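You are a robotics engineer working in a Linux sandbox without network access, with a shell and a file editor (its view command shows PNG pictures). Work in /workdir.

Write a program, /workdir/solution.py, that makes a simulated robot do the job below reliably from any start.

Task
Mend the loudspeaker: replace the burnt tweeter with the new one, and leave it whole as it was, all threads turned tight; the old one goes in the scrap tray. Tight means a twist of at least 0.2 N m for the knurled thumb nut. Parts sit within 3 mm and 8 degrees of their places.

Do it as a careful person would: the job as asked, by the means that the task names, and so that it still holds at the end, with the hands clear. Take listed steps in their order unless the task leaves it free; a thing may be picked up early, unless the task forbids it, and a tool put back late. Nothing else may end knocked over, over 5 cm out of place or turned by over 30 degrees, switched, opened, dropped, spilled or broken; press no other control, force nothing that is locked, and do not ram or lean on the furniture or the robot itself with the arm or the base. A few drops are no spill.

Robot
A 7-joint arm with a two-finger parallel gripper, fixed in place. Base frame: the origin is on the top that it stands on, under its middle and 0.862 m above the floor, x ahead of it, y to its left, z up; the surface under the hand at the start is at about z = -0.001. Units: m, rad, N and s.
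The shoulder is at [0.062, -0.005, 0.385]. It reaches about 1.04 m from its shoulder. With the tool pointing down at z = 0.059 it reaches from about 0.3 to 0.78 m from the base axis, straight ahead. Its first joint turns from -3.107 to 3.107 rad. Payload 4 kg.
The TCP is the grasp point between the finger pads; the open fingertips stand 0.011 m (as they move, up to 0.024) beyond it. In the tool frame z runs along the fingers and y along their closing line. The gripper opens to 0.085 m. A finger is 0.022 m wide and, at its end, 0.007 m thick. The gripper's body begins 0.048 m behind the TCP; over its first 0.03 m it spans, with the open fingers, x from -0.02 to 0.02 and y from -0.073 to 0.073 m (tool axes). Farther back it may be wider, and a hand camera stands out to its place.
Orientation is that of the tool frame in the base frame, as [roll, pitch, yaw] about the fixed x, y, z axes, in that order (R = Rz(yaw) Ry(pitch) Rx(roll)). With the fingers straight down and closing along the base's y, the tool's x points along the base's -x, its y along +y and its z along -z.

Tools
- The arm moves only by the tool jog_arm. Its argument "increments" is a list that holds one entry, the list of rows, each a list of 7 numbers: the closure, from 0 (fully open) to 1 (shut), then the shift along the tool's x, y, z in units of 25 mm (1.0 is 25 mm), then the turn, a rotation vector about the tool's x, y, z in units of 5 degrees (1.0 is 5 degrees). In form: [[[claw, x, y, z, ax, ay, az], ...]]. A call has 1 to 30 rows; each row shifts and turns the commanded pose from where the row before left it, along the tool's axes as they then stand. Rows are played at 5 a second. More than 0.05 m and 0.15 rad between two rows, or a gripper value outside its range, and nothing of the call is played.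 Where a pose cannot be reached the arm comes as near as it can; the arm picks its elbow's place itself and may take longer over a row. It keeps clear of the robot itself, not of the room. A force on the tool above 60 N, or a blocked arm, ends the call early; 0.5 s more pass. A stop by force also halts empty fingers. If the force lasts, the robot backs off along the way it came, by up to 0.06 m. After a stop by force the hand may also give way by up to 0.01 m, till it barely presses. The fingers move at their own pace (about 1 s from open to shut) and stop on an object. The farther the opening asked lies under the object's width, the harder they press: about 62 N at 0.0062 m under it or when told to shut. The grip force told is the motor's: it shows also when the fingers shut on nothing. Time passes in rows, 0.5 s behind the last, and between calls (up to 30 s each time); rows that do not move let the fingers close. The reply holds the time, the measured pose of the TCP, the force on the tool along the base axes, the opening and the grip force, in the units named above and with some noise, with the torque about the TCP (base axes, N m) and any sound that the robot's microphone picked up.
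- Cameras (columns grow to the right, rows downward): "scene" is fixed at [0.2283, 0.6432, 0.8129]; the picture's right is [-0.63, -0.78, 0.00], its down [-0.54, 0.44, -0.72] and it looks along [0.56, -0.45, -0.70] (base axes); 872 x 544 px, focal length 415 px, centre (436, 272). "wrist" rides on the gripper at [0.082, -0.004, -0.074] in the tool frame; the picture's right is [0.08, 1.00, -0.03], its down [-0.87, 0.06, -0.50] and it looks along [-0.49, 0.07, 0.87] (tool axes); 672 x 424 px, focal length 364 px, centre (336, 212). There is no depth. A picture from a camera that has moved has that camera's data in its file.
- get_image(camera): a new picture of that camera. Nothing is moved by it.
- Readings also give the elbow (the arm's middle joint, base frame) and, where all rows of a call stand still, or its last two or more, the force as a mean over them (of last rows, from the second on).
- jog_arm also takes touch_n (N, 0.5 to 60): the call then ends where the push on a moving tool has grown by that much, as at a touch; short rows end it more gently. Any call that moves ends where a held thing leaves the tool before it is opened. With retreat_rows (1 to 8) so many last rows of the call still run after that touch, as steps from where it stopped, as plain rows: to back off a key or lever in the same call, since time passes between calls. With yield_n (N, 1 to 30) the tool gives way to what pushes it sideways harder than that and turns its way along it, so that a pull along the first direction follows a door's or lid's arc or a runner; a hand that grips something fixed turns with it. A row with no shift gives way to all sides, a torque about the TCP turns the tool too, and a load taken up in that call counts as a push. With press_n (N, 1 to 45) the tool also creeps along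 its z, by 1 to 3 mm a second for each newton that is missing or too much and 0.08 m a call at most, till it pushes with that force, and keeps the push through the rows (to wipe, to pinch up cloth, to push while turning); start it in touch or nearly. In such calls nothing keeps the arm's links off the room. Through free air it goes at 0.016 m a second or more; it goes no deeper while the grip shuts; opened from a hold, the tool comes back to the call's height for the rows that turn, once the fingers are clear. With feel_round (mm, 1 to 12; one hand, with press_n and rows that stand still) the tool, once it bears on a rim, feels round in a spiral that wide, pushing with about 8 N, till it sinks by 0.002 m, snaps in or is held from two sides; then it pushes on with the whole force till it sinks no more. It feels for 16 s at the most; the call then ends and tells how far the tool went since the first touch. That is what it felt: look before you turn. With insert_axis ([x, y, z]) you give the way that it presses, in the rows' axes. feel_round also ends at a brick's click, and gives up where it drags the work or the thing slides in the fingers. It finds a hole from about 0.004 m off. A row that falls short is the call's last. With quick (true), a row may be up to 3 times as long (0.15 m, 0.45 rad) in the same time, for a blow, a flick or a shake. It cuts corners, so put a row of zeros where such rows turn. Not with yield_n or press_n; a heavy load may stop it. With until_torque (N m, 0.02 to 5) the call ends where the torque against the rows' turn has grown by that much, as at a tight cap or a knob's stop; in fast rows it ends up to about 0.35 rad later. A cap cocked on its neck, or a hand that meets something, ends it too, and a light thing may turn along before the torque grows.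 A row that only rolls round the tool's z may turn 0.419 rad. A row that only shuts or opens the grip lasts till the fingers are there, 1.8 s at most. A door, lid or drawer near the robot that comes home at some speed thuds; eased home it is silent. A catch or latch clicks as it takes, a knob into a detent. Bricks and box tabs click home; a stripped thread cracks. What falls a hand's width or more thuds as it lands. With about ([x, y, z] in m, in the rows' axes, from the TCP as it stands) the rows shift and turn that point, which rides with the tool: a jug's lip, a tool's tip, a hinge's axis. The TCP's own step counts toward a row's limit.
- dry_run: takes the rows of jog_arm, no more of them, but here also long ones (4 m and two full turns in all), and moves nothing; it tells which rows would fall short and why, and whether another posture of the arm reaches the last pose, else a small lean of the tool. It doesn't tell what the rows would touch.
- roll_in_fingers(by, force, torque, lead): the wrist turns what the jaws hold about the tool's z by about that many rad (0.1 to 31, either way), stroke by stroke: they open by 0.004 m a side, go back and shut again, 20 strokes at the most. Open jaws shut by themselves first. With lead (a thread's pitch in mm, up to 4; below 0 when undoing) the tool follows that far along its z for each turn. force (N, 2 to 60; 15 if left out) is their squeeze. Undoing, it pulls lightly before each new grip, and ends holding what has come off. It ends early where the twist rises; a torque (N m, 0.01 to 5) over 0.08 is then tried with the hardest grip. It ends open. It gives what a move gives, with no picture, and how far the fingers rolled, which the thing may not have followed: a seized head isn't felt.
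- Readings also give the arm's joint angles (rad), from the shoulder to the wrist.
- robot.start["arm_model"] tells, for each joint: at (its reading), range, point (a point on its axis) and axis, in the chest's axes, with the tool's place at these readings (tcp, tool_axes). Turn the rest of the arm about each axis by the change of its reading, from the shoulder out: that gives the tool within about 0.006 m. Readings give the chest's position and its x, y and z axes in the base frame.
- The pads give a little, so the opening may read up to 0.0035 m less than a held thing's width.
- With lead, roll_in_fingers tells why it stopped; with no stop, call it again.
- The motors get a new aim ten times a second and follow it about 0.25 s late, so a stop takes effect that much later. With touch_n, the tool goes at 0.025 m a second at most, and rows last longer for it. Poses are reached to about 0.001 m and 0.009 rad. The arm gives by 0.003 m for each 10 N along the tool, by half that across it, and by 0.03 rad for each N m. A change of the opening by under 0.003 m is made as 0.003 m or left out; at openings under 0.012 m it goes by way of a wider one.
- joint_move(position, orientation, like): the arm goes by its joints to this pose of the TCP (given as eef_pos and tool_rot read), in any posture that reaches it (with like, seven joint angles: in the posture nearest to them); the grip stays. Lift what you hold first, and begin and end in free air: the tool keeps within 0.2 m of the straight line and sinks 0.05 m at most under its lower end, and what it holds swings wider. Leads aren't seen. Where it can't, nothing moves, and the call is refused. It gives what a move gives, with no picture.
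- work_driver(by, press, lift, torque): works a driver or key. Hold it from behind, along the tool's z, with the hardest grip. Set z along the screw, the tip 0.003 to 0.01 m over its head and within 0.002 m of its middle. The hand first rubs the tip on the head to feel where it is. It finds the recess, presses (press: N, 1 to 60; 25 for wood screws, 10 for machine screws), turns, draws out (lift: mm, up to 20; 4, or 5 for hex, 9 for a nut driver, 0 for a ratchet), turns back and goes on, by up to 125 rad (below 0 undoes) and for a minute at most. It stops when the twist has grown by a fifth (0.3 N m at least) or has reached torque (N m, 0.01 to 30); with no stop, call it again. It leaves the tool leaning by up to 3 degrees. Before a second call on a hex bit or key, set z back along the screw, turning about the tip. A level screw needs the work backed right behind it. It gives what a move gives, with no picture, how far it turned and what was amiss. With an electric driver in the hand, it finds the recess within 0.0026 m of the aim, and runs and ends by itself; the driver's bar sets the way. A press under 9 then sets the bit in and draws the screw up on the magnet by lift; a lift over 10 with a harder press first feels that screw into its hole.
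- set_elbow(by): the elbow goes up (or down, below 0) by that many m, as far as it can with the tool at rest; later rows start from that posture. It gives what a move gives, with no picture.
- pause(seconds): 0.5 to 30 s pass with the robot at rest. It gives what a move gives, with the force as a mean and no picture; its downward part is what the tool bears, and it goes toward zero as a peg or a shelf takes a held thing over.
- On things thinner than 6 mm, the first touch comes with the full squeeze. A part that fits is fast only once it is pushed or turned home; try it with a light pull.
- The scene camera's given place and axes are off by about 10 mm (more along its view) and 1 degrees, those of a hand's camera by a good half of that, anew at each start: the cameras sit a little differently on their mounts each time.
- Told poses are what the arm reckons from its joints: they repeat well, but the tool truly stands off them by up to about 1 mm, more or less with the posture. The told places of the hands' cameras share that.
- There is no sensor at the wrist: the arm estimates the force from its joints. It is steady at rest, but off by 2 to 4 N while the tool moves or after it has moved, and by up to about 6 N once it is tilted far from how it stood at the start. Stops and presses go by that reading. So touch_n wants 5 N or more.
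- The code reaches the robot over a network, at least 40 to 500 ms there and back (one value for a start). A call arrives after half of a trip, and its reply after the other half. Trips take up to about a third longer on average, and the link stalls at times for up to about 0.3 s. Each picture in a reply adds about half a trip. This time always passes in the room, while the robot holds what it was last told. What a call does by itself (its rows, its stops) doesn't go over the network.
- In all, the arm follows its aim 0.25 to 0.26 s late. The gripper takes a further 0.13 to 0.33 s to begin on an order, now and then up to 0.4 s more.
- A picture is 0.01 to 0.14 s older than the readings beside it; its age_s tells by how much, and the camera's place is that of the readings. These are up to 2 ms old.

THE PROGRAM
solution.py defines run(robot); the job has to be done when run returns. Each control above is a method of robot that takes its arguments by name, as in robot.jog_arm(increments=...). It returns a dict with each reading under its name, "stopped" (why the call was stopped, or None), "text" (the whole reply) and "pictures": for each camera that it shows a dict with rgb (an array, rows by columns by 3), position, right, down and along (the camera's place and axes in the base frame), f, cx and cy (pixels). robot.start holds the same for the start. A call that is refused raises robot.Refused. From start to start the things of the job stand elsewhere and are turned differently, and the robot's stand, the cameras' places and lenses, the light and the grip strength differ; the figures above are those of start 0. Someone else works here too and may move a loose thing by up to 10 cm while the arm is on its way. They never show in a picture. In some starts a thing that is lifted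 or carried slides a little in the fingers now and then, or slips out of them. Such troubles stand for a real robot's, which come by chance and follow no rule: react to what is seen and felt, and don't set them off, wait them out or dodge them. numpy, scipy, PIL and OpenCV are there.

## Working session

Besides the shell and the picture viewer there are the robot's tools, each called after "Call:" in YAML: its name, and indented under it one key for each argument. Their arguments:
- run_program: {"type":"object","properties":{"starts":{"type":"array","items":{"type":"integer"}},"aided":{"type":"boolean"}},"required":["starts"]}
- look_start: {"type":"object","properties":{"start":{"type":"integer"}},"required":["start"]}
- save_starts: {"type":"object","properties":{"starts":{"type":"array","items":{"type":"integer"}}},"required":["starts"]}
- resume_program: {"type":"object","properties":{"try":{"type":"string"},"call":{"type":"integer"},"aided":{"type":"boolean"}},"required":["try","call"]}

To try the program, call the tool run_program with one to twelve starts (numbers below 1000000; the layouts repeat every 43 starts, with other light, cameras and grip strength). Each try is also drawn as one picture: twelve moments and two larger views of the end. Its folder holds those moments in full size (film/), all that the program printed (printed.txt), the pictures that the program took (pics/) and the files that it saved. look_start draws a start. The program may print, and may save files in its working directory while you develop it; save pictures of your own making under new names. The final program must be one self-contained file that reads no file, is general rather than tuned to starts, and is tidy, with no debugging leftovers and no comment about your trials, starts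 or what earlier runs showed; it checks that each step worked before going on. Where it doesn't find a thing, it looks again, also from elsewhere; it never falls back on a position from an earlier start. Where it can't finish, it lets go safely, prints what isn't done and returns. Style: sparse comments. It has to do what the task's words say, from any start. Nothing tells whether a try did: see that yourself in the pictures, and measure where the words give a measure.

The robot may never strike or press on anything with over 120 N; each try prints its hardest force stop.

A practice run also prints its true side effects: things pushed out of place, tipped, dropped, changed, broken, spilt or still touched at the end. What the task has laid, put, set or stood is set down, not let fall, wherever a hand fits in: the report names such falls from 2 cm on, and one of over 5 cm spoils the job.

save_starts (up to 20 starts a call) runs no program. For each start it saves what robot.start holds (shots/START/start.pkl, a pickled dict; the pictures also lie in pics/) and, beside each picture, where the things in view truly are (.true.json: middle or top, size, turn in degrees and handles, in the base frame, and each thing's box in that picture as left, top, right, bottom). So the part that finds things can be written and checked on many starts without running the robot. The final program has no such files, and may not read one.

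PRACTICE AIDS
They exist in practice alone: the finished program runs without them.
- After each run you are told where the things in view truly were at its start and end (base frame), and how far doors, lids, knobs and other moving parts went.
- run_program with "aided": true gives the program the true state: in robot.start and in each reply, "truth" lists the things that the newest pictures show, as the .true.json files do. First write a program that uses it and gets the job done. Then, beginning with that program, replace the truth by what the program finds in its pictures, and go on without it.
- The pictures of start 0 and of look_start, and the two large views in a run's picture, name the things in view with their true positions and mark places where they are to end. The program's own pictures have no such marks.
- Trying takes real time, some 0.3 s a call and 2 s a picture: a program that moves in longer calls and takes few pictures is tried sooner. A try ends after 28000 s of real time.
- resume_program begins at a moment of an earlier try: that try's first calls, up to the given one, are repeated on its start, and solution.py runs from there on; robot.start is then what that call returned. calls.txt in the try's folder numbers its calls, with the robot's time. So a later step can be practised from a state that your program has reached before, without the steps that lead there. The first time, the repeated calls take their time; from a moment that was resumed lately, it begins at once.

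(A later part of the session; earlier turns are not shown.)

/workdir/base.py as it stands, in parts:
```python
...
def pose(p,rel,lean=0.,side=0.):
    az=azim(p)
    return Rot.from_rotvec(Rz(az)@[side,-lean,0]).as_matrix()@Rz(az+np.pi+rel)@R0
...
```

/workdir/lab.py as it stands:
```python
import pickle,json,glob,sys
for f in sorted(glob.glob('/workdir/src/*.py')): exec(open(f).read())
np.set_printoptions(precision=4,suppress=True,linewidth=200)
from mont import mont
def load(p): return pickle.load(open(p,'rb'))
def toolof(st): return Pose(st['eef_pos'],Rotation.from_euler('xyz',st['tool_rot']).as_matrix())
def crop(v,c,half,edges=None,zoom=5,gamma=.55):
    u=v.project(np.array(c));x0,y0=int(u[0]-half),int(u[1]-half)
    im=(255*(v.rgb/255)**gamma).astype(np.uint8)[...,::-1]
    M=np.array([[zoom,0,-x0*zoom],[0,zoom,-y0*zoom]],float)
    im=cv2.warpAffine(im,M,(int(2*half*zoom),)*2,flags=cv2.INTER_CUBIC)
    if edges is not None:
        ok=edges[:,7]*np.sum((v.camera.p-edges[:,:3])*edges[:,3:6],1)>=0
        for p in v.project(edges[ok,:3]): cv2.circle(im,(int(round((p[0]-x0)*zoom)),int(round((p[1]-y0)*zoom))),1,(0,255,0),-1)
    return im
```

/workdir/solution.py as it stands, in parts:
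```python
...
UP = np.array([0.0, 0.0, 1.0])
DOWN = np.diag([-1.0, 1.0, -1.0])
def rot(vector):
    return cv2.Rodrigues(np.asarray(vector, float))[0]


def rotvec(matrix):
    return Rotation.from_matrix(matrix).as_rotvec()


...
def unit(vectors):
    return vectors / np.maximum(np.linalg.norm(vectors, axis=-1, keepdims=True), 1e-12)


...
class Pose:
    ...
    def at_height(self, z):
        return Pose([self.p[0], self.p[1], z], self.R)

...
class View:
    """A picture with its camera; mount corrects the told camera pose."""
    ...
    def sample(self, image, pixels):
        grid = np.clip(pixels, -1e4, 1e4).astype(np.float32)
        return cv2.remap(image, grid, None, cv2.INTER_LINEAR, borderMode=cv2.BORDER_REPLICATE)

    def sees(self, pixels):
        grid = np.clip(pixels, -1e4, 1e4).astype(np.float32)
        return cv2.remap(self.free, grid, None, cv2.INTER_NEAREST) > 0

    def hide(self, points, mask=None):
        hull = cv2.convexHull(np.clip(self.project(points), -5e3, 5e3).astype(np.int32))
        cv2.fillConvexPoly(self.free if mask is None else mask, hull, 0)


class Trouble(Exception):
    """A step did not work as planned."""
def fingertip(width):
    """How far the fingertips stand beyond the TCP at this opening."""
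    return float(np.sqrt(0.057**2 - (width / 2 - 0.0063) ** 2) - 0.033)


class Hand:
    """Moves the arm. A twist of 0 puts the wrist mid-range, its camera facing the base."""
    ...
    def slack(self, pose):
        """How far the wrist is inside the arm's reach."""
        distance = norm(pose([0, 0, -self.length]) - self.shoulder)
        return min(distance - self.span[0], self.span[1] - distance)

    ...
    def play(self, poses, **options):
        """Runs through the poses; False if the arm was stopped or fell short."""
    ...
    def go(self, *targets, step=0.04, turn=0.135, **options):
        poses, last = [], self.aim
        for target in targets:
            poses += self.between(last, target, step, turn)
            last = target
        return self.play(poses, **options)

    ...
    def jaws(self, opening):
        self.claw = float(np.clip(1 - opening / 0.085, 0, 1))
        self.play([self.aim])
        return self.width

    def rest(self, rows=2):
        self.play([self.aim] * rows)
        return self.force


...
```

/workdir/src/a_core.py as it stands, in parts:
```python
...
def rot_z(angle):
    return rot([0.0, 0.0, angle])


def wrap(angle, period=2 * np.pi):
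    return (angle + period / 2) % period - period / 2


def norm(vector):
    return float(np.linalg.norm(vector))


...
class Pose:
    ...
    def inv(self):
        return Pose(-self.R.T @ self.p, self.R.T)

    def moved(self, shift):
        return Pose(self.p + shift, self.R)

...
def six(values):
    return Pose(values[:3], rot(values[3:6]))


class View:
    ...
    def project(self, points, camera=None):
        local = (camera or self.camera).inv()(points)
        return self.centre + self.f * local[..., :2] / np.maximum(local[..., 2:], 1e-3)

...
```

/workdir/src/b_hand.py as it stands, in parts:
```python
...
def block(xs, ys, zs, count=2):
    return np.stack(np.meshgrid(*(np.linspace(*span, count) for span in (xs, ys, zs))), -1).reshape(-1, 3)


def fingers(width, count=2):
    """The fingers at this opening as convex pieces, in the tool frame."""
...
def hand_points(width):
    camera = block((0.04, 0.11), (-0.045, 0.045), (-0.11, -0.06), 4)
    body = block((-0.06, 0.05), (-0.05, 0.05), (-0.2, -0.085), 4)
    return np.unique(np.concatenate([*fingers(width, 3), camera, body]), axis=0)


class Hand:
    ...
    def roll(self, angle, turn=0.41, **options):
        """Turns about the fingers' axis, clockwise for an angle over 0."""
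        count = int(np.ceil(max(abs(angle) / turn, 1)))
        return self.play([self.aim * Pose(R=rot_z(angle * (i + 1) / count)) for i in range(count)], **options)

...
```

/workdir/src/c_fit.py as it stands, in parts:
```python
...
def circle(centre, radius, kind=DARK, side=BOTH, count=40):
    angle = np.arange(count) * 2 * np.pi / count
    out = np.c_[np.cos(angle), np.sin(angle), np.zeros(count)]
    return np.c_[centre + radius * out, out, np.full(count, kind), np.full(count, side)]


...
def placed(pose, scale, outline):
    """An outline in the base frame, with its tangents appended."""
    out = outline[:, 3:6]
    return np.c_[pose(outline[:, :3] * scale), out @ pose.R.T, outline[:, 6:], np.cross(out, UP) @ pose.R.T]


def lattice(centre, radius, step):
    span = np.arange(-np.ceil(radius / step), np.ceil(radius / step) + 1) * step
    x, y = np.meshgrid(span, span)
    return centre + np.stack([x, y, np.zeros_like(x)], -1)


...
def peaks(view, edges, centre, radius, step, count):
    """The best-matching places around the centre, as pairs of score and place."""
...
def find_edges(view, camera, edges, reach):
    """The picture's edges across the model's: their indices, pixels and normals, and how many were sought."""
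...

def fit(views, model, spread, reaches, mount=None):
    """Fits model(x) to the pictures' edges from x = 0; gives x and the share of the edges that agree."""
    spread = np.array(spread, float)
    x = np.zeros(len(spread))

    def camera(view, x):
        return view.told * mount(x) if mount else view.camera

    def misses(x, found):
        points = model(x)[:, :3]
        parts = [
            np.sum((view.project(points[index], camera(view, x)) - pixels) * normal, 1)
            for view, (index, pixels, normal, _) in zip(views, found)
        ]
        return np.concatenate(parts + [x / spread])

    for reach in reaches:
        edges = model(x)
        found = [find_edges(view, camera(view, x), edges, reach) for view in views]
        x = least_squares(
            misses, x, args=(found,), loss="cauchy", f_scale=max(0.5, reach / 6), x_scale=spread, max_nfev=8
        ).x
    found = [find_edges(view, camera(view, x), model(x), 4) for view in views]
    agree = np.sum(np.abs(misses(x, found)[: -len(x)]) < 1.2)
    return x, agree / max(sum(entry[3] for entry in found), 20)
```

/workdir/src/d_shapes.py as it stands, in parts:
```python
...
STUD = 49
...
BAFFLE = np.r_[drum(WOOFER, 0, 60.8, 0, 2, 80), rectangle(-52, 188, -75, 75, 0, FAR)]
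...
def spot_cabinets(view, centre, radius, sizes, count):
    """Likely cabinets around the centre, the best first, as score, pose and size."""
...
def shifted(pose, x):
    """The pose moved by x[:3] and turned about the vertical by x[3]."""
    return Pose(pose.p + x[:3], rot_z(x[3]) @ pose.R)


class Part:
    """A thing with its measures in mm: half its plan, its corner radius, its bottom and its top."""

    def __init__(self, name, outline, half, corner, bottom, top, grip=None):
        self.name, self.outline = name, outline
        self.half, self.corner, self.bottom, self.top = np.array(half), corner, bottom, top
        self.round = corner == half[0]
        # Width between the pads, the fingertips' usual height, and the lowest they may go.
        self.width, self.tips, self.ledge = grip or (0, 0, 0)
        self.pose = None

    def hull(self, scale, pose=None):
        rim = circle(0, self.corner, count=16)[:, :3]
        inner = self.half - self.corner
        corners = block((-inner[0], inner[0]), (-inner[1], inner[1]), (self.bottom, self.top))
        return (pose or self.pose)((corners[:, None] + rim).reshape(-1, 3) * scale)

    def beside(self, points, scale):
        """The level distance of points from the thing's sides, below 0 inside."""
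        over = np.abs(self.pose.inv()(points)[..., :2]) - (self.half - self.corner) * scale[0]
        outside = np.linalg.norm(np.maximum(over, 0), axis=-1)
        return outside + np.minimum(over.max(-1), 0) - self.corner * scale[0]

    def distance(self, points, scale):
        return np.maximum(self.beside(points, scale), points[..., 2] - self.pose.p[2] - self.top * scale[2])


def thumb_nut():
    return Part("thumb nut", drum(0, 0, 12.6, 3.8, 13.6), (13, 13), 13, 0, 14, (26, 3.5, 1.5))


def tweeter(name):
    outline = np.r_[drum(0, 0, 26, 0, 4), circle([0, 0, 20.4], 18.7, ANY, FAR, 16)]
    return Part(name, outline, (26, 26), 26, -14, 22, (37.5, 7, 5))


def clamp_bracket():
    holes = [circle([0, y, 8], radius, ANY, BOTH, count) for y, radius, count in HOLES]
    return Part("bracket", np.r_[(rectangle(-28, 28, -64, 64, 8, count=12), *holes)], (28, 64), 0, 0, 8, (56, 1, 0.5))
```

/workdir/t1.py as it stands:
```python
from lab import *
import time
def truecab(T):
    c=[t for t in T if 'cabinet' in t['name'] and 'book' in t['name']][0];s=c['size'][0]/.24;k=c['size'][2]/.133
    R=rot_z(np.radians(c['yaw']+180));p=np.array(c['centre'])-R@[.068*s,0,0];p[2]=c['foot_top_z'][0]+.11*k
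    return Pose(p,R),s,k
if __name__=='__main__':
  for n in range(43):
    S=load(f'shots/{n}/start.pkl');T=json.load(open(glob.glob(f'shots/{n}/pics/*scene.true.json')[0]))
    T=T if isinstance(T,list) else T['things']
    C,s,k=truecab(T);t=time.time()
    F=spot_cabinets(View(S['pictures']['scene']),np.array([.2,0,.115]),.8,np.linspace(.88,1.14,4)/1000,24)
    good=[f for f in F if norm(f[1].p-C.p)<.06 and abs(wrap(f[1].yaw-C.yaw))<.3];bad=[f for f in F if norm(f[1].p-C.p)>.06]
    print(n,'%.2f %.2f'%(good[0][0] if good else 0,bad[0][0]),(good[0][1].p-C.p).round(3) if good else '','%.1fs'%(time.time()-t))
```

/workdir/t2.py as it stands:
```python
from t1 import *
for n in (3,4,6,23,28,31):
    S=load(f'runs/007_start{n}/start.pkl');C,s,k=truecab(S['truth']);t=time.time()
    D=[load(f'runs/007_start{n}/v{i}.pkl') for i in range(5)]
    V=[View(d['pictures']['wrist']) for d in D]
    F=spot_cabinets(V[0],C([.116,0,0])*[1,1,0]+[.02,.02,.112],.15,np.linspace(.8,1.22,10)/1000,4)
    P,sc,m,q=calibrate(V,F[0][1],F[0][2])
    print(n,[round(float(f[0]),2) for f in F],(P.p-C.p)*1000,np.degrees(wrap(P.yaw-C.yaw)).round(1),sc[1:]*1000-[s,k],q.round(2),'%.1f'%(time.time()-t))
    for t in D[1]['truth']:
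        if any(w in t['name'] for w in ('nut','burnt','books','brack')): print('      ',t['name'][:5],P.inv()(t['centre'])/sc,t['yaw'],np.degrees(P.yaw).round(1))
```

```bash
cd /workdir && python3 - <<'EOF'
s=open('src/c_fit.py').read()
a=s.index("def fit(")
s=s[:a]+'''def fit(views, model, spread, reaches, cameras=None, start=None):
    """Fits model(x) to the pictures' edges; gives x and the share of the edges that agree."""
    spread = np.array(spread, float)
    x = np.zeros(len(spread)) if start is None else start
    cameras = cameras or (lambda x: [view.camera for view in views])

    def search(x, reach):
        return [find_edges(view, camera, model(x), reach) for view, camera in zip(views, cameras(x))]

    def misses(x, found):
        points = model(x)[:, :3]
        parts = [
            np.sum((view.project(points[index], camera) - pixels) * normal, 1)
            for view, camera, (index, pixels, normal, _) in zip(views, cameras(x), found)
        ]
        return np.concatenate(parts)

    for reach in reaches:
        found = search(x, reach)
        miss = misses(x, found)
        slopes = np.array([(misses(x + nudge, found) - miss) / 1e-3 for nudge in np.diag(spread * 1e-3)])
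        step = np.zeros(len(x))
        for width in np.geomspace(reach, max(0.5, reach / 6), 6):
            weighted = slopes / (1 + ((miss + step @ slopes) / width) ** 2)
            step = -np.linalg.solve(weighted @ slopes.T + np.eye(len(x)), weighted @ miss + x / spread)
        x = x + step * spread
    found = search(x, 4)
    return x, np.sum(np.abs(misses(x, found)) < 1.2) / max(sum(entry[3] for entry in found), 20)
'''
open('src/c_fit.py','w').write(s)
EOF
cat > src/e_calib.py <<'EOF'


def calibrate(views, pose, size):
    """Finds the cabinet's pose and scale, and the error of the camera's mount, from views all round it."""
    scale = np.array([size, size, 0.001])
    corners = block((-40, 120), (-60, 60), (0, 0))[::2]
    seen = []
    for view in views:
        _, place = peaks(view, placed(Pose(R=pose.R), scale, SKETCH), pose.p, 0.045, 0.0015, 1)[0]
        rough = Pose(place, pose.R)
        x, _ = fit([view], lambda x: placed(shifted(rough, x), scale, SPEAKER), [0.01, 0.01, 0.02, 0.1], (12, 8, 5, 3))
        seen.append(view.project(shifted(rough, x)(corners * scale)))

    def sized(x):
        return scale * (1 + x[[4, 4, 5]])

    def cameras(x):
        return [(view.told * six(x[6:12])).moved(error) for view, error in zip(views, x[12:].reshape(-1, 3))]

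    def misses(x):
        points = shifted(pose, x)(corners * sized(x))
        pixels = [view.project(points, camera) for view, camera in zip(views, cameras(x))]
        return np.r_[np.ravel(np.subtract(pixels, seen)), x / spread]

    def model(x):
        return placed(shifted(pose, x), sized(x), SPEAKER)

    spread = np.r_[0.02, 0.02, 0.02, 0.2, 0.1, 0.06, [0.005] * 3, [0.007] * 3, [0.0003] * 3 * len(views)]
    x = least_squares(misses, np.zeros(len(spread)), loss="soft_l1", f_scale=2, x_scale=spread).x
    x, agreement = fit(views, model, spread, (10, 6, 4, 3, 2), cameras, x)
    return shifted(pose, x), sized(x), six(x[6:12]), agreement * (np.abs(x[12:]).max() < 0.003)
EOF
python3 t2.py | grep -v '^   '
```

```text
3 [0.94, 0.62, 0.59, 0.59] [-0.1894  0.2712 -0.3525] 0.4 [-0.005  0.007] 0.95 1.0
4 [0.94, 0.75, 0.57, 0.52] [ 0.9063 -0.6783  0.0085] -0.5 [-0.0021 -0.0146] 0.97 0.9
6 [0.86, 0.8, 0.62, 0.49] [0.0588 0.5101 0.621 ] -0.7 [-0.0009 -0.0258] 0.94 0.9
23 [0.87, 0.68, 0.61, 0.59] [ 1.539  -1.016  -1.2809] -0.9 [-0.0004 -0.0014] 0.96 0.9
28 [0.85, 0.68, 0.67, 0.53] [-0.2709 -0.2612 -0.2175] 0.1 [-0.0007 -0.0445] 0.95 0.8
31 [0.86, 0.63, 0.61, 0.6] [-0.2472 -0.0142  0.5158] -0.3 [-0.0042  0.0024] 0.95 1.0
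```

```bash
cd /workdir && cat > t3.py <<'EOF'
from t1 import *
for n in range(43):
    T={}
    for f in glob.glob(f'shots/{n}/pics/*.true.json'):
        J=json.load(open(f));J=J if isinstance(J,list) else J['things']
        for t in J: T[t['name']+str(t.get('centre',t.get('top')))]=t
    T=list(T.values());C,s,k=truecab(T)
    pos=lambda t:np.array(t.get('centre',t.get('top')))
    def gap(p,t):
        l=np.abs(rot_z(-np.radians(t['yaw']))@(p-pos(t)))[:2]-np.array(t['size'][:2])/2
        return norm(np.maximum(l,0))
    out=f'{n:2d}'
    for key in ('new tw','scrap'):
        a=[t for t in T if key in t['name']]
        if not a: out+=' -'*20;continue
        p=pos(a[0]);L=(C.inv()(p)*1000).round()
        o=sorted((gap(p,t),t['name'][:14],pos(t)[2]+t['size'][2]/2) for t in T if 'size' in t and 'yaw' in t and len(t['size'])==3 and pos(t)[2]+t['size'][2]/2>.045 and not any(w in t['name'] for w in('tweeter','nut','books','scrap')))
        big=[x for x in o if x[2]>.08]
        out+=f' | {L[0]:4.0f} {L[1]:4.0f} {o[0][0]:.2f} {o[0][1]:14s} {big[0][0]:.2f} {big[0][1]:14s} {big[0][2]:.2f}'
    b=[t for t in T if 'repair board' in t['name']][0]
    print(out,(C.inv()(pos(b))*1000).round()[:2],round(np.degrees(wrap(np.radians(b['yaw'])-C.yaw,np.pi))))
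EOF
python3 t3.py
```

```text
 0 | -164   72 0.19 power valve    0.41 loudspeaker le 0.32 |  318  -41 0.32 loudspeaker le 0.32 loudspeaker le 0.32 [92. 41.] -3Traceback (most recent call last):
  File "/workdir/t3.py", line 20, in <module>
    b=[t for t in T if 'repair board' in t['name']][0]
      ~~~~~~~~~~~~~~~~~~~~~~~~~~~~~~~~~~~~~~~~~~~~~^^^
IndexError: list index out of range
```

```bash
cd /workdir && python3 - <<'EOF'
s=open('t3.py').read()
s=s[:s.index("    b=[t for")]+"    print(out)\n"
s=s.replace("if x[2]>.08]","if x[2]>.08]+[(9,'',0)]").replace(':14s',':8.8s')
open('t3.py','w').write(s)
EOF
python3 t3.py
```

```text
 0 | -164   72 0.19 power va 0.41 loudspea 0.32 |  318  -41 0.32 loudspea 0.32 loudspea 0.32
 1 | -120    0 0.13 power va 0.24 valve te 0.13 |  293   -1 0.40 power va 0.56 valve te 0.13
 2 | -198  -50 0.10 power va 0.30 loudspea 0.28 |  255 -152 0.28 loudspea 0.28 loudspea 0.28Traceback (most recent call last):
  File "/workdir/t3.py", line 19, in <module>
    out+=f' | {L[0]:4.0f} {L[1]:4.0f} {o[0][0]:.2f} {o[0][1]:8.8s} {big[0][0]:.2f} {big[0][1]:8.8s} {big[0][2]:.2f}'
                                       ~^^^
IndexError: list index out of range
```

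```bash
cd /workdir && sed -i "s/'books','scrap')))/'books','scrap')))+[(9,'',0)]/" t3.py && python3 t3.py
```

```text
 0 | -164   72 0.19 power va 0.41 loudspea 0.32 |  318  -41 0.32 loudspea 0.32 loudspea 0.32
 1 | -120    0 0.13 power va 0.24 valve te 0.13 |  293   -1 0.40 power va 0.56 valve te 0.13
 2 | -198  -50 0.10 power va 0.30 loudspea 0.28 |  255 -152 0.28 loudspea 0.28 loudspea 0.28
 3 | -171  -24 9.00          9.00          0.00 |  275  -77 9.00          9.00          0.00
 4 | -181  -70 9.00          9.00          0.00 |  263  -67 9.00          9.00          0.00
 5 | -123  -38 0.16 power va 0.27 valve te 0.13 |  292  -60 0.28 loudspea 0.28 loudspea 0.27
 6 | -170  -42 9.00          9.00          0.00 |  328  -53 9.00          9.00          0.00
 7 | -213  -86 0.09 power va 9.00          0.00 |  279  -76 0.39 power va 9.00          0.00
 8 | -147  -14 0.14 power va 0.33 loudspea 0.27 - - - - - - - - - - - - - - - - - - - -
 9 | -180   19 9.00          9.00          0.00 |  301  -49 9.00          9.00          0.00
10 | -154  -45 9.00          9.00          0.00 |  312   31 9.00          9.00          0.00
11 | -165   45 0.17 power va 9.00          0.00 |  289  -21 0.39 power va 9.00          0.00
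12 | -205  -42 0.12 power va 0.20 valve te 0.13 |  256  -55 0.32 loudspea 0.32 loudspea 0.28
13 | -149   57 9.00          9.00          0.00 - - - - - - - - - - - - - - - - - - - -
14 | -168 -130 0.12 power va 0.31 loudspea 0.28 |  297  -44 0.31 loudspea 0.31 loudspea 0.28
15 | -178   34 0.15 power va 0.37 loudspea 0.30 |  293  -36 0.34 loudspea 0.34 loudspea 0.30
16 | -109   45 0.17 power va 0.37 loudspea 0.30 |  299  -78 0.33 loudspea 0.33 loudspea 0.30
17 | -152  -31 0.14 power va 0.32 loudspea 0.28 |  278  -86 0.32 loudspea 0.32 loudspea 0.28
18 |  -96   87 0.24 power va 9.00          0.00 |  265  -50 0.37 power va 9.00          0.00
19 | -142   30 0.24 power va 0.34 valve te 0.13 |  247  -24 0.32 loudspea 0.32 loudspea 0.29
20 | -144   36 0.16 power va 0.27 valve te 0.14 |  283  -92 0.32 loudspea 0.32 loudspea 0.29
21 | -132   33 0.28 power va 0.45 loudspea 0.30 |  278    6 0.34 loudspea 0.34 loudspea 0.30
22 | -199   51 0.20 power va 9.00          0.00 |  285  -27 0.39 power va 9.00          0.00
23 | -203  -69 9.00          9.00          0.00 |  308  -19 9.00          9.00          0.00
24 | -191  -50 0.32 loudspea 0.32 loudspea 0.30 |  317  -97 0.33 loudspea 0.33 loudspea 0.30
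25 | -121    5 0.21 power va 0.29 valve te 0.13 |  312   35 0.36 power va 0.55 valve te 0.13
26 | -145 -122 9.00          9.00          0.00 |  315  -46 9.00          9.00          0.00
27 |  -87 -113 0.14 power va 0.33 loudspea 0.31 |  295   44 0.35 loudspea 0.35 loudspea 0.31
28 |   13 -130 0.47 record   0.47 record   0.17 |  302  -71 0.24 record   0.24 record   0.17
29 | -178  -77 0.14 power va 9.00          0.00 |  291  -75 0.38 power va 9.00          0.00
30 | -130   40 0.17 power va 9.00          0.00 |  316  -65 0.38 power va 9.00          0.00
31 | -217  -10 0.13 power va 0.23 valve te 0.15 |  313  -86 0.31 loudspea 0.31 loudspea 0.31
32 | -133   26 9.00          9.00          0.00 |  346   -8 9.00          9.00          0.00
33 | -148  -89 9.00          9.00          0.00 |  308   20 9.00          9.00          0.00
34 | -127  -65 0.20 power va 0.39 loudspea 0.30 |  303    7 0.32 loudspea 0.32 loudspea 0.30
35 | -147  -94 9.00          9.00          0.00 |  351  -45 9.00          9.00          0.00
36 | -154  -61 0.17 power va 0.38 loudspea 0.30 |  299  -57 0.33 loudspea 0.33 loudspea 0.30
37 | -187  -75 0.09 power va 0.30 loudspea 0.29 |  281  -18 0.31 loudspea 0.31 loudspea 0.29
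38 | -112   24 0.22 power va 9.00          0.00 - - - - - - - - - - - - - - - - - - - -
39 | -144   -3 0.16 power va 9.00          0.00 |  291  -52 0.41 power va 9.00          0.00
40 | -147  -76 0.12 power va 0.32 loudspea 0.31 |  288  -91 0.35 loudspea 0.35 loudspea 0.31
41 | -100  -11 0.18 power va 0.35 loudspea 0.28 |  282  -50 0.30 loudspea 0.30 loudspea 0.28
42 | -159  -92 9.00          9.00          0.00 |  324   25 9.00          9.00          0.00
```

```bash
cd /workdir && python3 - <<'EOF'
s=open('src/d_shapes.py').read()
s=s.replace('''half, corner, bottom, top, grip=None):
        self.name, self.outline = name, outline
''','''half, corner, bottom, top, grip=(0, 0, 0), middle=0):
        self.name, self.outline, self.middle = name, outline, np.array([middle, 0, 0])
''').replace("grip or (0, 0, 0)","grip")
s=s.replace("(corners[:, None] + rim).reshape","(self.middle + corners[:, None] + rim).reshape")
s=s.replace("np.abs(self.pose.inv()(points)[..., :2])","np.abs(self.pose.inv()(points) - self.middle * scale)[..., :2]")
open('src/d_shapes.py','w').write(s)
s=open('src/c_fit.py').read()
s=s.replace('''    return x, np.sum(np.abs(misses(x, found)) < 1.2) /''','''    within = 0.6 + 0.0004 * views[0].f / norm(views[0].camera.p - model(x)[:, :3].mean(0))
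    return x, np.sum(np.abs(misses(x, found)) < within) /''')
open('src/c_fit.py','w').write(s)
EOF
cat > src/f_bench.py <<'EOF'


class Bench:
    """Keeps track of where the things are, with the wrist camera."""

    def __init__(self, robot):
        self.robot = robot
        self.hand = Hand(robot)
        self.lens = self.hand.tool.inv() * View(robot.start["pictures"]["wrist"]).told
        self.mount = Pose()
        self.scale = np.full(3, 0.001)
        self.clear = 0.39
        self.board = 0.0
        self.held = None
        self.cabinet = Part("cabinet", BAFFLE, (120, 75), 0, -110, 0, middle=68)
        self.studs = [Part("stud", None, (3, 3), 3, 0, 24) for _ in range(2)]
        self.nuts = [thumb_nut(), thumb_nut()]
        self.bracket = clamp_bracket()
        self.old, self.new = tweeter("burnt tweeter"), tweeter("new tweeter")
        self.tray = Part("scrap tray", None, (55, 55), 0, 0, 25)
        self.things = [self.cabinet, *self.studs, *self.nuts, self.bracket, self.old, self.new, self.tray]

    def on_cabinet(self, x, y, z):
        return self.cabinet.pose * Pose(self.scale * [x, y, z])

    def others(self, *parts):
        return [thing for thing in self.things if thing.pose and thing not in (*parts, self.held)]

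    def travel(self, target):
        """Goes to the target, passing over everything on the board."""
        hand = self.hand
        way = [target, target]
        if norm((target.p - hand.aim.p)[:2]) > 0.015 or norm(rotvec(target.R.T @ hand.aim.R)) > 0.1:
            ends = np.array([hand.aim.p, target.p])
            over = self.cabinet.pose and self.cabinet.beside(ends, self.scale).max() < 0
            height = self.clear - (0.02 if over else 0)
            way = [pose.at_height(height) for pose in (hand.aim, target) if pose.p[2] < height] + way
        if not hand.go(*way):
            raise Trouble(f"a move was cut short ({hand.stopped or 'out of reach'})")

    def snap(self):
        view = View(self.robot.get_image(camera="wrist")["pictures"]["wrist"], self.mount)
        for piece in fingers(self.hand.width):
            view.hide(self.hand.tool(piece))
        return view

    def look(self, target, distance, twist=0.0, lean=None):
        """A picture of the target from about that distance and that posture of the hand."""
        hand = self.hand
        lean = 0.3 * max(np.cos(twist), 0) if lean is None else lean
        options = []
        for tilt in np.arange(-0.6, 0.71, 0.05):
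            facing = hand.facing(target, twist, tilt)
            for extra in (0, 0.03, 0.06, 0.1, 0.15):
                sight = (self.lens * self.mount)(unit(np.array([0, -0.19, 1])) * (distance + extra))
                pose = Pose(target - facing @ sight, facing)
                strain = max(0.015 - hand.slack(pose), 0) + max(min(self.clear, 0.2) - 0.02 - pose.p[2], 0)
                options.append((abs(tilt - lean) + 6 * extra + 500 * strain, pose))
        if not self.held:
            hand.claw = 0.0
        self.travel(min(options, key=lambda option: option[0])[1])
        return self.snap()

    def cabinet_guesses(self):
        sizes = np.linspace(0.88e-3, 1.14e-3, 4)
        for _ in range(2):
            scene = View(self.robot.get_image(camera="scene")["pictures"]["scene"])
            for score, pose, _ in spot_cabinets(scene, np.array([0.2, 0, 0.115]), 0.8, sizes, 24)[:2]:
                if score > 0.55 and 0.25 < norm(pose.p) < 0.9:
                    yield pose([0.068, 0, 0])
        for bearing in (0, 0.5, 1, 1.5, -0.5, -1, -1.5):
            yield rot_z(bearing) @ [0.6, 0, 0.115]

    def find_cabinet(self):
        hand = self.hand
        side = 1.5 if hand.joints[6] > 0 else -1.5
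        hand.go(hand.aim.at_height(max(hand.aim.p[2], self.clear)))
        for guess in self.cabinet_guesses():
            self.clear = 0.39
            first = self.look(guess, 0.34, side)
            score, pose, size = spot_cabinets(first, guess, 0.25, np.linspace(0.8e-3, 1.22e-3, 8), 4)[0]
            log('cabinet', score, pose.p, size)
            if score < 0.65:
                continue
            self.clear = 0.2
            middle = pose([0.035, 0, 0.01])
            turn = rot_z(hand.bearing(middle))
            stations = [
                (0.07, 0, 0.2, side, 0),
                (-0.07, 0, 0.2, side, 0),
                (0, 0.08, 0.21, 0, 0.45),
                (0, -0.08, 0.21, 0, 0.3),
                (0, 0, 0.21, 0, -0.25),
                (0, 0, 0.19, -side, 0),
            ]
            views = [self.look(middle + turn @ [x, y, 0], *rest) for x, y, *rest in stations] + [first]
            pose, scale, mount, agreement = calibrate(views, pose, size)
            log('calib', pose.p, np.degrees(pose.yaw), scale * 1000, mount.p, rotvec(mount.R), agreement)
            if agreement > 0.75:
                break
        else:
            raise Trouble("the loudspeaker was not found")
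        self.cabinet.pose, self.scale, self.mount = pose, scale, mount
        self.clear = pose.p[2] + 0.085
        self.board = pose.p[2] - 110 * scale[2]
        self.old.pose, self.bracket.pose = pose, self.on_cabinet(0, 0, 4)
        for stud, nut, y in zip(self.studs, self.nuts, (STUD, -STUD)):
            stud.pose, nut.pose = self.on_cabinet(0, y, 0), self.on_cabinet(0, y, 12)

    def track(self, views, part, guess, radius=0.008, depth=0.0003):
        """The part's pose near the guess, or None if the pictures don't show it there."""
        edges = placed(Pose(R=guess.R), self.scale, part.outline)
        score, place = peaks(views[0], edges, guess.p, radius, 0.001, 1)[0]
        rough = Pose(place, guess.R)
        spread = [0.003, 0.003, depth, 1e-6 if part.round else 0.03]
        reaches = (6, 4, 3, 2) if len(views) == 1 else (16, 10, 6, 4, 3, 2)
        x, agreement = fit(views, lambda x: placed(shifted(rough, x), self.scale, part.outline), spread, reaches)
        log('track', part.name, 'moved', (shifted(rough, x).p - guess.p) * 1000, np.degrees(x[3]).round(2), 'q %.2f %.2f' % (score, agreement), err(self, part, shifted(rough, x)))
        return shifted(rough, x) if agreement > 0.65 and score > 0.45 else None

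    def move_cabinet(self, pose):
        change = pose * self.cabinet.pose.inv()
        riders = [thing for thing in self.others() if thing.pose.p[2] > pose.p[2] - 0.02]
        for thing in riders:
            thing.pose = change * thing.pose

    def follow_cabinet(self, view):
        """Updates the cabinet's pose; True if it had to be looked for anew."""
        pose = self.track([view], self.cabinet, self.cabinet.pose)
        if pose:
            self.move_cabinet(pose)
            return False
        for twist in (0, 1.2, -1.2):
            middle = self.on_cabinet(68, 0, 0).p
            _, rough, _ = spot_cabinets(self.look(middle, 0.3, twist), middle, 0.22, self.scale[:1], 4)[0]
            pose = self.track([self.look(rough.p, 0.2, twist)], self.cabinet, rough)
            if pose:
                self.move_cabinet(pose)
                return True
        raise Trouble("the loudspeaker was lost from sight")

    def colour(self, view, pose, radii, height):
        """The median colour on rings round a pose, given in mm."""
        points = np.concatenate([circle([0, 0, height], radius)[:, :3] for radius in radii])
        return np.median(view.sample(view.rgb, view.project(pose(points * self.scale))[None])[0], 0) + 1

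    def looks_right(self, view, part, pose):
        if part is not self.new:
            return True
        dome, flange = self.colour(view, pose, (3, 6, 8), 18), self.colour(view, pose, (21, 23), 4)
        log('dome', dome, flange)
        return dome.sum() > 1.4 * flange.sum()

    def search(self, part, lookouts):
        """Looks for a part lying loose on the board or the baffle."""
        levels = np.array([self.board, self.cabinet.pose.p[2]]) - part.bottom * self.scale[2]
        yaws = [0] if part.round else np.arange(0, np.pi, 0.07)
        for twist in (0, 1.4, -1.4):
            for lookout in lookouts:
                view = self.look(lookout, 0.3, twist)
                found = []
                for level, on_top in zip(levels, (False, True)):
                    for yaw in yaws:
                        edges = placed(Pose(R=rot_z(yaw)), self.scale, part.outline[::2])
                        for score, place in peaks(view, edges, np.r_[lookout[:2], level], 0.17, 0.0025, 4):
                            taken = any(norm(place - thing.pose.p) < 0.015 for thing in self.others(part))
                            if not taken and (self.cabinet.beside(place, self.scale) < 0) == on_top:
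                                found.append((score, Pose(place, rot_z(yaw))))
                found.sort(key=lambda option: -option[0])
                log('search', part.name, [(round(float(a), 2), b.p) for a, b in found[:3]])
                for score, rough in found[:3]:
                    if score > 0.5 and self.looks_right(view, part, rough):
                        views = [self.look(rough.p, 0.2, turn) for turn in (1.0, -1.0)]
                        pose = self.track(views, part, rough, 0.012, 0.01)
                        if pose:
                            part.pose = pose
                            return
        raise Trouble(f"the {part.name} was not found")

    def ends(self):
        """Places on the board: past the tweeter, past the woofer, and on either side."""
        return [self.on_cabinet(x, y, -110).p for x, y in ((-150, 0), (290, 0), (68, -150), (68, 150))]

    def find_new(self):
        first, second, *sides = self.ends()
        self.search(self.new, [first, *sides, second])
        self.scale[2] = (self.cabinet.pose.p[2] - self.new.pose.p[2]) / (110 + self.new.bottom)
        self.board = self.on_cabinet(0, 0, -110).p[2]
        self.board_colour = self.colour(self.snap(), self.new.pose, (36, 42, 48), self.new.bottom)
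        log('board', self.board, self.scale * 1000, self.board_colour)

    def spot_tray(self, view, centre):
        """Takes the tray to be the reddest square patch of its size; True if there is one."""
        places = lattice(np.r_[centre[:2], self.board + 0.018], 0.25, 0.002)
        pixels = view.project(places)
        seen = view.sees(pixels)
        colour = (view.sample(cv2.GaussianBlur(view.rgb, (0, 0), 1.2), pixels) + 3) / self.board_colour
        redness = np.log(colour[..., 0] / colour[..., 1]) * seen
        options = []
        for level in np.arange(0.4, 1.5, 0.1):
            contours, _ = cv2.findContours((redness > level).astype(np.uint8), cv2.RETR_EXTERNAL, cv2.CHAIN_APPROX_SIMPLE)
            for contour in contours:
                middle, sides, angle = cv2.minAreaRect(contour)
                if 0.065 < 0.002 * min(sides) and 0.002 * max(sides) < 0.16 and max(sides) < 1.4 * min(sides):
                    options.append((cv2.contourArea(contour) / np.prod(sides), middle, sides, angle))
        if not options or max(options)[0] < 0.85:
            log('no tray', options[:3])
            return False
        fill, middle, sides, angle = max(options)
        self.tray.pose = Pose([*places[0, 0, :2] + 0.002 * np.array(middle), self.board], rot_z(np.radians(angle)))
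        self.tray.half = 0.001 * np.array(sides) / self.scale[0]
        log('tray', fill, len(options), self.tray.pose.p, self.tray.half, err(self, self.tray, self.tray.pose))
        return True

    def find_tray(self):
        first, second, *sides = self.ends()
        lookouts = [second, *sides, first]
        if self.tray.pose:
            lookouts.insert(0, self.tray.pose.p)
        for twist in (0, 1.4, -1.4):
            for lookout in lookouts:
                # With a part in the hand, only the top of the picture is free.
                aside = self.hand.facing(lookout, twist)[:, 0] * (-0.06 if self.held else 0)
                if self.spot_tray(self.look(lookout + aside, 0.32, twist), lookout):
                    return
        raise Trouble("the scrap tray was not found")

    def bare_board(self):
        """A grid of places on the board round the cabinet, and which of them show bare board."""
        places = lattice(self.on_cabinet(68, 0, -110).p, 0.36, 0.003)
        bare = np.zeros(places.shape[:2], bool)
        for lookout in self.ends()[:2]:
            view = self.look(lookout, 0.32)
            view.hide(self.cabinet.hull(self.scale))
            pixels = view.project(places)
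            ratio = np.log((view.sample(cv2.GaussianBlur(view.rgb, (0, 0), 1.5), pixels) + 1) / self.board_colour)
            plain = np.linalg.norm(view.sample(view.slope, pixels), axis=-1) < 0.9
            bare |= view.sees(pixels) & plain & (np.ptp(ratio, axis=-1) < 0.3) & (np.abs(ratio.mean(-1)) < 0.7)
        for thing in self.others():
            bare &= thing.beside(places, self.scale) > 0.008
        return places, bare
EOF
cat > src/g_job.py <<'EOF'


PITCH = 0.0008
SWEEP = 2.5
NUT_SEATED, NUT_LOOSE = 12, 16.5


class Repair(Bench):
    def __init__(self, robot):
        super().__init__(robot)
        self.grip = None
        self.turned = [0.0, 0.0]

    def grasp(self, part, lean):
        """The tool's pose on a part whose x axis lies along the pads."""
        dip = 0.011 * abs(np.sin(lean))
        height = max(part.tips * self.scale[2], part.ledge * self.scale[2] + dip + 0.0008)
        facing = rot([0, -lean, 0]) @ rot_z(np.pi) @ DOWN
        return Pose(UP * height - facing[:, 2] * fingertip(part.width * self.scale[0]), facing)

    def opening(self, part):
        return min(part.width * self.scale[0] + 0.014, 0.085)

    def awkwardness(self, tool, points, obstacles):
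        hand = self.hand
        cost = 0.02 * abs(hand.twist(tool)) + 5 * max(abs(hand.twist(tool)) - 2.2, 0)
        cost += 300 * sum(max(0.012 - hand.slack(pose), 0) for pose in (tool, tool.at_height(self.clear)))
        places = tool(points)
        margin = np.where(points[:, 2] > -0.02, 0.005, 0.015)
        return cost + 200 * sum(max(np.max(margin - thing.distance(places, self.scale)), 0) for thing in obstacles)

    def stance(self, part, pose, grip):
        """The handiest way round to hold the part at this pose, and its cost."""
        if part.round:
            headings = self.hand.bearing(pose.p) + np.arange(-2.2, 2.21, 0.1)
        else:
            headings = pose.yaw + np.array([-0.5, 0.5]) * np.pi
        obstacles = self.others(part)
        if self.tray.beside(pose.p, self.scale) < 0:
            obstacles.remove(self.tray)
        points = hand_points(self.opening(part))
        frames = [Pose(pose.p, rot_z(heading)) for heading in headings]
        options = [(self.awkwardness(frame * grip, points, obstacles), frame) for frame in frames]
        return min(options, key=lambda option: option[0])

    def plan_grip(self, part, target):
        options = []
        for lean in sorted(np.arange(-0.5, 0.61, 0.1), key=abs):
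            grip = self.grasp(part, lean)
            cost = sum(self.stance(part, pose, grip)[0] for pose in (part.pose, target))
            options.append((cost + abs(lean) * (1 if part in (self.old, self.new) else 10), grip))
        log('grips', part.name, [round(float(o[0]), 2) for o in options])
        return min(options, key=lambda option: option[0])[1]

    def holding(self, part):
        return abs(self.hand.width - part.width * self.scale[0]) < 0.004

    def creep(self, target, within, force=6):
        """Goes down toward the target by touch; True if it came within that height of it."""
        for _ in range(3):
            height = self.hand.tool.p[2]
            self.hand.go(target, step=0.002, touch_n=force)
            if self.hand.tool.p[2] - target.p[2] < within:
                return True
            if height - self.hand.tool.p[2] < 0.001:
                break
        return False

    def close_on(self, part, tool):
        hand = self.hand
        hand.jaws(self.opening(part))
        hand.go(tool.moved(0.02 * UP))
        if not self.creep(tool, 0.002, 8):
            raise Trouble(f"the fingers met something at the {part.name}")
        hand.jaws(0)
        if not self.holding(part):
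            raise Trouble(f"the fingers missed the {part.name}")

    def pick(self, part, target):
        """Lifts the part with a grip that also suits the target."""
        for _ in range(4):
            grip = self.plan_grip(part, target)
            frame = self.stance(part, part.pose, grip)[1]
            self.hand.claw = 0.3 if part.round and self.cabinet.beside(frame.p, self.scale) > 0 else 0.0
            self.travel((frame * grip).moved(0.045 * UP))
            pose = self.track([self.snap()], part, part.pose)
            if pose:
                break
            self.find_again(part)
        else:
            raise Trouble(f"the {part.name} does not stay in place")
        frame = pose * part.pose.inv() * frame
        part.pose = pose
        self.close_on(part, frame * grip)
        self.lift(part, frame)

    def lift(self, part, frame):
        hand = self.hand
        offset = hand.tool.inv()(frame.p)
        self.grip = Pose(hand.tool(offset * [1, 0, 1]), frame.R).inv() * hand.tool
        self.held = part
        if not hand.go(hand.aim.moved(0.026 * UP), step=0.004, touch_n=12) or not self.holding(part):
            raise Trouble(f"the {part.name} did not come up")
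        self.in_hand(self.snap())

    def in_hand(self, view):
        part = self.held
        frame = self.grip.inv() * Pose(R=rot_z(0 if part.round else np.pi / 2))
        f = lambda x: self.hand.tool * six(x) * frame
        x, q = fit([view], lambda x: placed(f(x), self.scale, part.outline), [.002, .001, .002, .005, .05, .01], (12, 8, 5, 3, 2))
        log('inhand', part.name, (f(x).p - f(0 * x).p) @ self.hand.tool.R * 1000, np.degrees(x[3:]), '%.2f' % q, err(self, part, f(0 * x)))
        view.hide(part.hull(self.scale * 1.08, f(x)))

    def find_again(self, part):
        self.follow_cabinet(self.look(self.cabinet.pose.p, 0.2))
        self.search(part, [part.pose.p, *self.ends()])

    def put(self, target, depth=0.0):
        """Sets the held part down at target(), which lies by depth under a rim that it has to pass."""
        hand, part = self.hand, self.held
        heading = target().inv() * self.stance(part, target(), self.grip)[1]
        for _ in range(3):
            self.travel((target() * heading * self.grip).moved(0.03 * UP))
            if not self.holding(part):
                raise Trouble(f"the {part.name} slipped out")
            view = self.snap()
            self.in_hand(view)
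            if self.cabinet.beside(target().p, self.scale) > 0 or not self.follow_cabinet(view):
                break
        tool = target() * heading * self.grip
        hand.go(tool.moved((depth + 0.006) * UP))
        if not self.creep(tool.moved(-0.005 * UP), 0.0075, 5) and depth or depth and part in self.nuts:
            hand.play([hand.aim] * 3, press_n=8, feel_round=3)
            hand.aim = hand.tool
        log('put', part.name, (hand.tool.p - tool.p) * 1000)
        if hand.tool.p[2] - tool.p[2] > 0.003 or not self.holding(part):
            raise Trouble(f"the {part.name} did not go down into place")
        part.pose = Pose([*(hand.tool * self.grip.inv()).p[:2], target().p[2]], target().R)

    def let_go(self):
        hand, part = self.hand, self.held
        hand.jaws(self.opening(part))
        self.held = None
        hand.go(hand.aim.moved(0.02 * UP), hand.aim.moved(0.045 * UP), step=0.01)
        pose = self.track([self.snap()], part, part.pose)
        if not pose or norm(pose.p - part.pose.p) > 0.004:
            raise Trouble(f"the {part.name} is not where it was set down")

    def back_off(self):
        hand, part = self.hand, self.held
        if part:
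            self.held = None
            if self.holding(part):
                hand.go(hand.aim.moved(-0.15 * UP), step=0.004, touch_n=6)
            hand.jaws(self.opening(part))
        else:
            hand.jaws(min(hand.width + 0.014, 0.085))
        hand.go(hand.aim.at_height(max(hand.aim.p[2], self.clear)), step=0.015)

    def persist(self, action, *arguments):
        for _ in range(6):
            try:
                return action(*arguments)
            except Trouble as trouble:
                log('TROUBLE', trouble)
                last = trouble
                self.back_off()
        raise last

    def carry(self, part, target, depth=0.0):
        self.pick(part, target())
        self.put(target, depth)
        self.let_go()

    def at_stud(self, index, height, twist):
        """The tool's pose on a nut whose bottom is that many mm over the baffle."""
        nut = self.nuts[index]
        place = self.studs[index].pose.p + UP * height * self.scale[2] + self.grasp(nut, 0).p
        return Pose(place, self.hand.facing(place, twist))

    def take_on_stud(self, index, height, near):
        """Grips a nut on its stud, the fingers clear of the tweeter and the wrist near that twist."""
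        place = self.studs[index].pose.p
        twist = near + wrap(self.cabinet.pose.yaw + np.pi / 2 - self.hand.bearing(place) - near, np.pi)
        self.hand.claw = 0.3
        for _ in range(2):
            self.travel(self.at_stud(index, height, twist).moved(0.04 * UP))
            if not self.follow_cabinet(self.snap()):
                break
        self.close_on(self.nuts[index], self.at_stud(index, height, twist))

    def regrip(self, index, height, twist):
        hand, nut = self.hand, self.nuts[index]
        hand.jaws(nut.width * self.scale[0] + 0.007)
        hand.go(self.at_stud(index, height, hand.twist()))
        hand.roll(hand.twist() - twist)
        hand.jaws(0)
        if not self.holding(nut):
            raise Trouble("the thumb nut is not between the fingers")

    def unscrew(self, index):
        hand, nut = self.hand, self.nuts[index]
        self.take_on_stud(index, NUT_SEATED + 1, -0.8)
        for stroke in range(16):
            hand.roll(hand.twist() - SWEEP)
            if stroke >= 7:
                start, force = hand.aim, hand.rest()[2]
                height = hand.tool.p[2]
                hand.go(start.moved(0.003 * UP), step=0.0015)
                pull = force - hand.rest()[2]
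                log('pull', pull, hand.tool.p[2] - height)
                free = pull < 4.5 and hand.tool.p[2] - height > 0.0018
                hand.go(start)
                if free:
                    nut.pose = self.studs[index].pose.moved(UP * NUT_LOOSE * self.scale[2])
                    return
            self.regrip(index, min(NUT_SEATED + 1.6 + 0.6 * stroke, NUT_LOOSE), -SWEEP)
        raise Trouble("a thumb nut does not come off")

    def take_nuts_off(self):
        for index, nut in enumerate(self.nuts):
            self.persist(self.unscrew, index)
            self.hand.jaws(nut.width * self.scale[0] + 0.007)
            self.hand.go(self.hand.aim.moved(0.03 * UP), step=0.015)
            self.persist(self.carry, nut, lambda: self.on_cabinet(52, 55 - 110 * index, 0))

    def bracket_spot(self):
        places, bare = self.bare_board()
        grip = self.grasp(self.bracket, 0)
        points, obstacles = hand_points(self.opening(self.bracket)), self.others(self.bracket)
        options = []
        for yaw in self.cabinet.pose.yaw + np.arange(0, np.pi, np.pi / 12):
            reach = np.abs(lattice(0, 0.09, 0.003) @ rot_z(yaw))[..., :2] - self.bracket.half * self.scale[0]
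            footprint = (reach.max(-1) < 0.006).astype(np.float32)
            cover = cv2.filter2D(bare.astype(np.float32), -1, footprint / footprint.sum(), borderType=cv2.BORDER_CONSTANT)
            for row, column in 3 * np.argwhere(cover[::3, ::3] > 0.8):
                cost = 20 * (1 - cover[row, column]) + norm(places[row, column] - self.cabinet.pose.p)
                options.append((cost, Pose(places[row, column], rot_z(yaw))))
        best = (8, None)
        for cost, pose in sorted(options, key=lambda option: option[0]):
            if cost > best[0]:
                break
            for turn in (-np.pi / 2, np.pi / 2):
                total = cost + self.awkwardness(pose * Pose(R=rot_z(turn)) * grip, points, obstacles)
                if total < best[0]:
                    best = (total, pose)
        show_bare(self, places, bare, best)
        if not best[1]:
            raise Trouble("there is no room to lay the bracket down")
        return best[1]

    def take_bracket_off(self):
        spot = self.bracket_spot()
        self.carry(self.bracket, lambda: spot)

    def in_tray(self):
        return self.tray.pose.moved(UP * (0.004 - self.old.bottom * self.scale[2]))

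    def scrap_old(self):
        self.pick(self.old, self.in_tray())
        self.find_tray()
        self.put(self.in_tray)
        self.let_go()

    def fit_new(self):
        self.carry(self.new, lambda: self.on_cabinet(0, 0, 0), 14 * self.scale[2])

    def fit_bracket(self):
        self.carry(self.bracket, lambda: self.on_cabinet(0, 0, 4), 20 * self.scale[2])

    def nut_height(self, index):
        return max(NUT_LOOSE - self.turned[index] / (2 * np.pi) * PITCH / self.scale[2], NUT_SEATED + 0.5)

    def run_down(self, index, until):
        """Turns the held nut on till it has made that angle; True if it came to bear before."""
        hand = self.hand
        while self.turned[index] < until:
            if hand.twist() < -1:
                self.regrip(index, self.nut_height(index), SWEEP)
            twist = hand.twist()
            free = hand.roll(twist + SWEEP, 0.41 if self.turned[index] < 24 else 0.22, until_torque=0.5)
            self.turned[index] += twist - hand.twist()
            if not free:
                return True
        return False

    def leave_nut(self):
        self.hand.jaws(self.nuts[0].width * self.scale[0] + 0.007)
        self.hand.go(self.hand.aim.moved(0.03 * UP), step=0.015)

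    def start_nut(self, index):
        def target():
            return self.studs[index].pose.moved(UP * NUT_LOOSE * self.scale[2])

        self.pick(self.nuts[index], target())
        self.put(target, 7 * self.scale[2])
        self.held = None
        self.turned[index] = 0.0
        self.run_down(index, 27)
        self.leave_nut()

    def tighten(self, index, more):
        """Turns a nut on by up to that angle; gives the twist that it then stands."""
        hand = self.hand
        self.take_on_stud(index, self.nut_height(index), 0.8)
        until, twist = self.turned[index] + more, 0.0
        while twist < 0.3 and self.run_down(index, until):
            self.regrip(index, self.nut_height(index), max(hand.twist(), 0))
            idle, readings = [hand.torque[2]], []
            while len(readings) < 4 or len(readings) < 20 and np.median(readings[-4:]) - idle[0] < 0.55:
                hand.roll(0.07)
                readings.append(hand.torque[2])
            self.turned[index] += 0.07 * len(readings)
            hand.jaws(self.nuts[0].width * self.scale[0] + 0.007)
            for _ in range(3):
                hand.roll(0.07)
                idle.append(hand.torque[2])
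            twist = np.median(readings[-4:]) - np.median(idle)
            log('twist', index, self.turned[index], np.array(readings), np.array(idle), twist)
            if twist < 0.3:
                hand.jaws(0)
        self.leave_nut()
        return twist

    def fit_nuts(self):
        for index in range(2):
            self.persist(self.start_nut, index)
        tight = 0
        for visit in range(14):
            twist = self.persist(self.tighten, visit % 2, 4 + visit)
            tight = tight + 1 if twist >= 0.3 else 0
            if tight == 3:
                return
        raise Trouble("the thumb nuts do not come tight")

    def survey(self):
        self.persist(self.find_cabinet)
        self.persist(self.find_new)
        self.persist(self.find_tray)

    def inspect(self):
        view = self.look(self.cabinet.pose.p, 0.2)
        for part in (self.bracket, *self.nuts):
            if not self.track([view], part, part.pose):
                raise Trouble(f"the {part.name} is not in its place")


def run(robot):
    robot = Spy(robot)
    job = Repair(robot)
    robot.job = job
    steps = [
        ("finding the parts", job.survey),
        ("taking the thumb nuts off", job.take_nuts_off),
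        ("taking the bracket off", lambda: job.persist(job.take_bracket_off)),
        ("putting the burnt tweeter in the tray", lambda: job.persist(job.scrap_old)),
        ("fitting the new tweeter", lambda: job.persist(job.fit_new)),
        ("fitting the bracket", lambda: job.persist(job.fit_bracket)),
        ("fitting and tightening the thumb nuts", job.fit_nuts),
        ("the last check", job.inspect),
    ]
    steps = STEPS(job, steps)
    for number, (_, step) in enumerate(steps):
        try:
            log('STEP', _)
            step()
        except (Trouble, robot.Refused) as trouble:
            job.back_off()
            print(f"Stopped: {trouble}. Not done: {', '.join(name for name, _ in steps[number:])}.")
            return
EOF
cat > dbg.py <<'EOF'

import builtins, pickle
np.set_printoptions(precision=4,suppress=True,linewidth=200)
def log(*a):
    a=[np.array2string(x,precision=1 if np.abs(x).max()>1.3 else 4 if np.abs(x).max()<.1 else 3,separator=',').replace(' ','') if isinstance(x,np.ndarray) else round(float(x),4) if isinstance(x,(float,np.floating)) else x for x in a]
    with open('log.txt','a') as f: builtins.print(*a,file=f)
def thing(d,k): return [t for t in d.get('truth',[]) if k in t['name']]
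def err(job,part,pose):
    T=thing(job.robot.img,{'cabinet':'bookshelf'}.get(part.name,part.name))
    if not T: return ''
    c=pose((part.middle+[0,0,{'cabinet':-43.5,'scrap tray':4}.get(part.name,(part.top+part.bottom)/2)])*job.scale)
    t=min(T,key=lambda t:norm(c-t.get('centre',t.get('top'))))
    e=(c-t.get('centre',t.get('top')))*1000
    return 'ERR %.1f %.1f %.1f'%tuple(e)+(' yaw %.1f'%np.degrees(wrap(pose.yaw-np.radians(t['yaw']),np.pi/2)) if not part.round else '')+(' tilt %s'%t['tilt'] if t.get('tilt') else '')
def show_bare(job,places,bare,best):
    im=np.dstack([bare*200]*3).astype(np.uint8)
    for th,po in [(t,t.pose) for t in job.others()]+([(job.bracket,best[1])] if best[1] else []):
        cv2.polylines(im,[cv2.convexHull(((th.hull(job.scale,po)-places[0,0])[:,:2]/.003).astype(np.int32))],True,(0,0,255))
    cv2.imwrite('bare.png',im[::-1]);log('spot',best[0],best[1] and best[1].p)
def STEPS(job,steps): return steps
class Spy:
    def __init__(s,r):
        s.r=r; s.start=r.start; s.Refused=r.Refused; s.n=0; s.last=r.start; s.img={}; s.job=None; pickle.dump(r.start,open('start.pkl','wb'))
    def __getattr__(s,name):
        def call(**k):
            d=getattr(s.r,name)(**k); s.n+=1
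            if name=='get_image':
                s.img=d;j=s.job;P=lambda p:p and (p.p,p.R)
                st=j and dict(mount=P(j.mount),scale=j.scale,board=j.board,clear=j.clear,poses=[P(t.pose) for t in j.things],held=j.held and j.things.index(j.held),grip=P(j.grip),colour=getattr(j,'board_colour',None),tray=j.tray.half)
                pickle.dump({**d,'job':st,'state':{k:v for k,v in s.last.items() if k not in('pictures','truth')}},open('p%03d.pkl'%s.n,'wb'))
                log(s.n,'PIC',' | '.join(f"{t['name'][:5]} {t.get('centre',t.get('top'))} {t['yaw']:.0f} {t.get('tilt','')}" for t in d.get('truth',[]) if any(k in t['name'] for k in ('nut','tweeter','bookshelf','scrap'))))
            elif 'eef_pos' in d:
                s.last=d
                ex={a:b for a,b in d.items() if not a.startswith('stopped') and a not in('text','truth','pictures','chest axes','chest position','elbow','clock','eef_pos','tool_rot','ft_force','wrist_torque','gripper_width','gripper_force','joint angles','stopped','mean force',"joints allow a turn about the tool's z of")}
                log(s.n,d['clock'],name[:4],len(k['increments'][0]) if 'increments' in k else '',' '.join(f'{a[:5]}={b}' for a,b in k.items() if a!='increments'),d['eef_pos'],'F',d.get('mean force',d['ft_force']),'Tz',d['wrist_torque'][2],'w',d['gripper_width'],d['gripper_force'],'j3/7',d['joint angles'][2],d['joint angles'][6],(d['stopped'] or '')[:70],ex or '')
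            return d
        return call
EOF
cat > exp5.py <<'EOF'
def STEPS(job,steps): return steps[:1]+[('spot',job.bracket_spot),('g',lambda:(job.plan_grip(job.old,job.in_tray()),job.plan_grip(job.new,job.cabinet.pose)))]
EOF
cat src/*.py dbg.py exp5.py > solution.py; python3 -c "import solution"; df -h /workdir | tail -1; du -sh runs
```

```text
/dev/vda        252G  2.2G   80G   3% /
596M	runs
```

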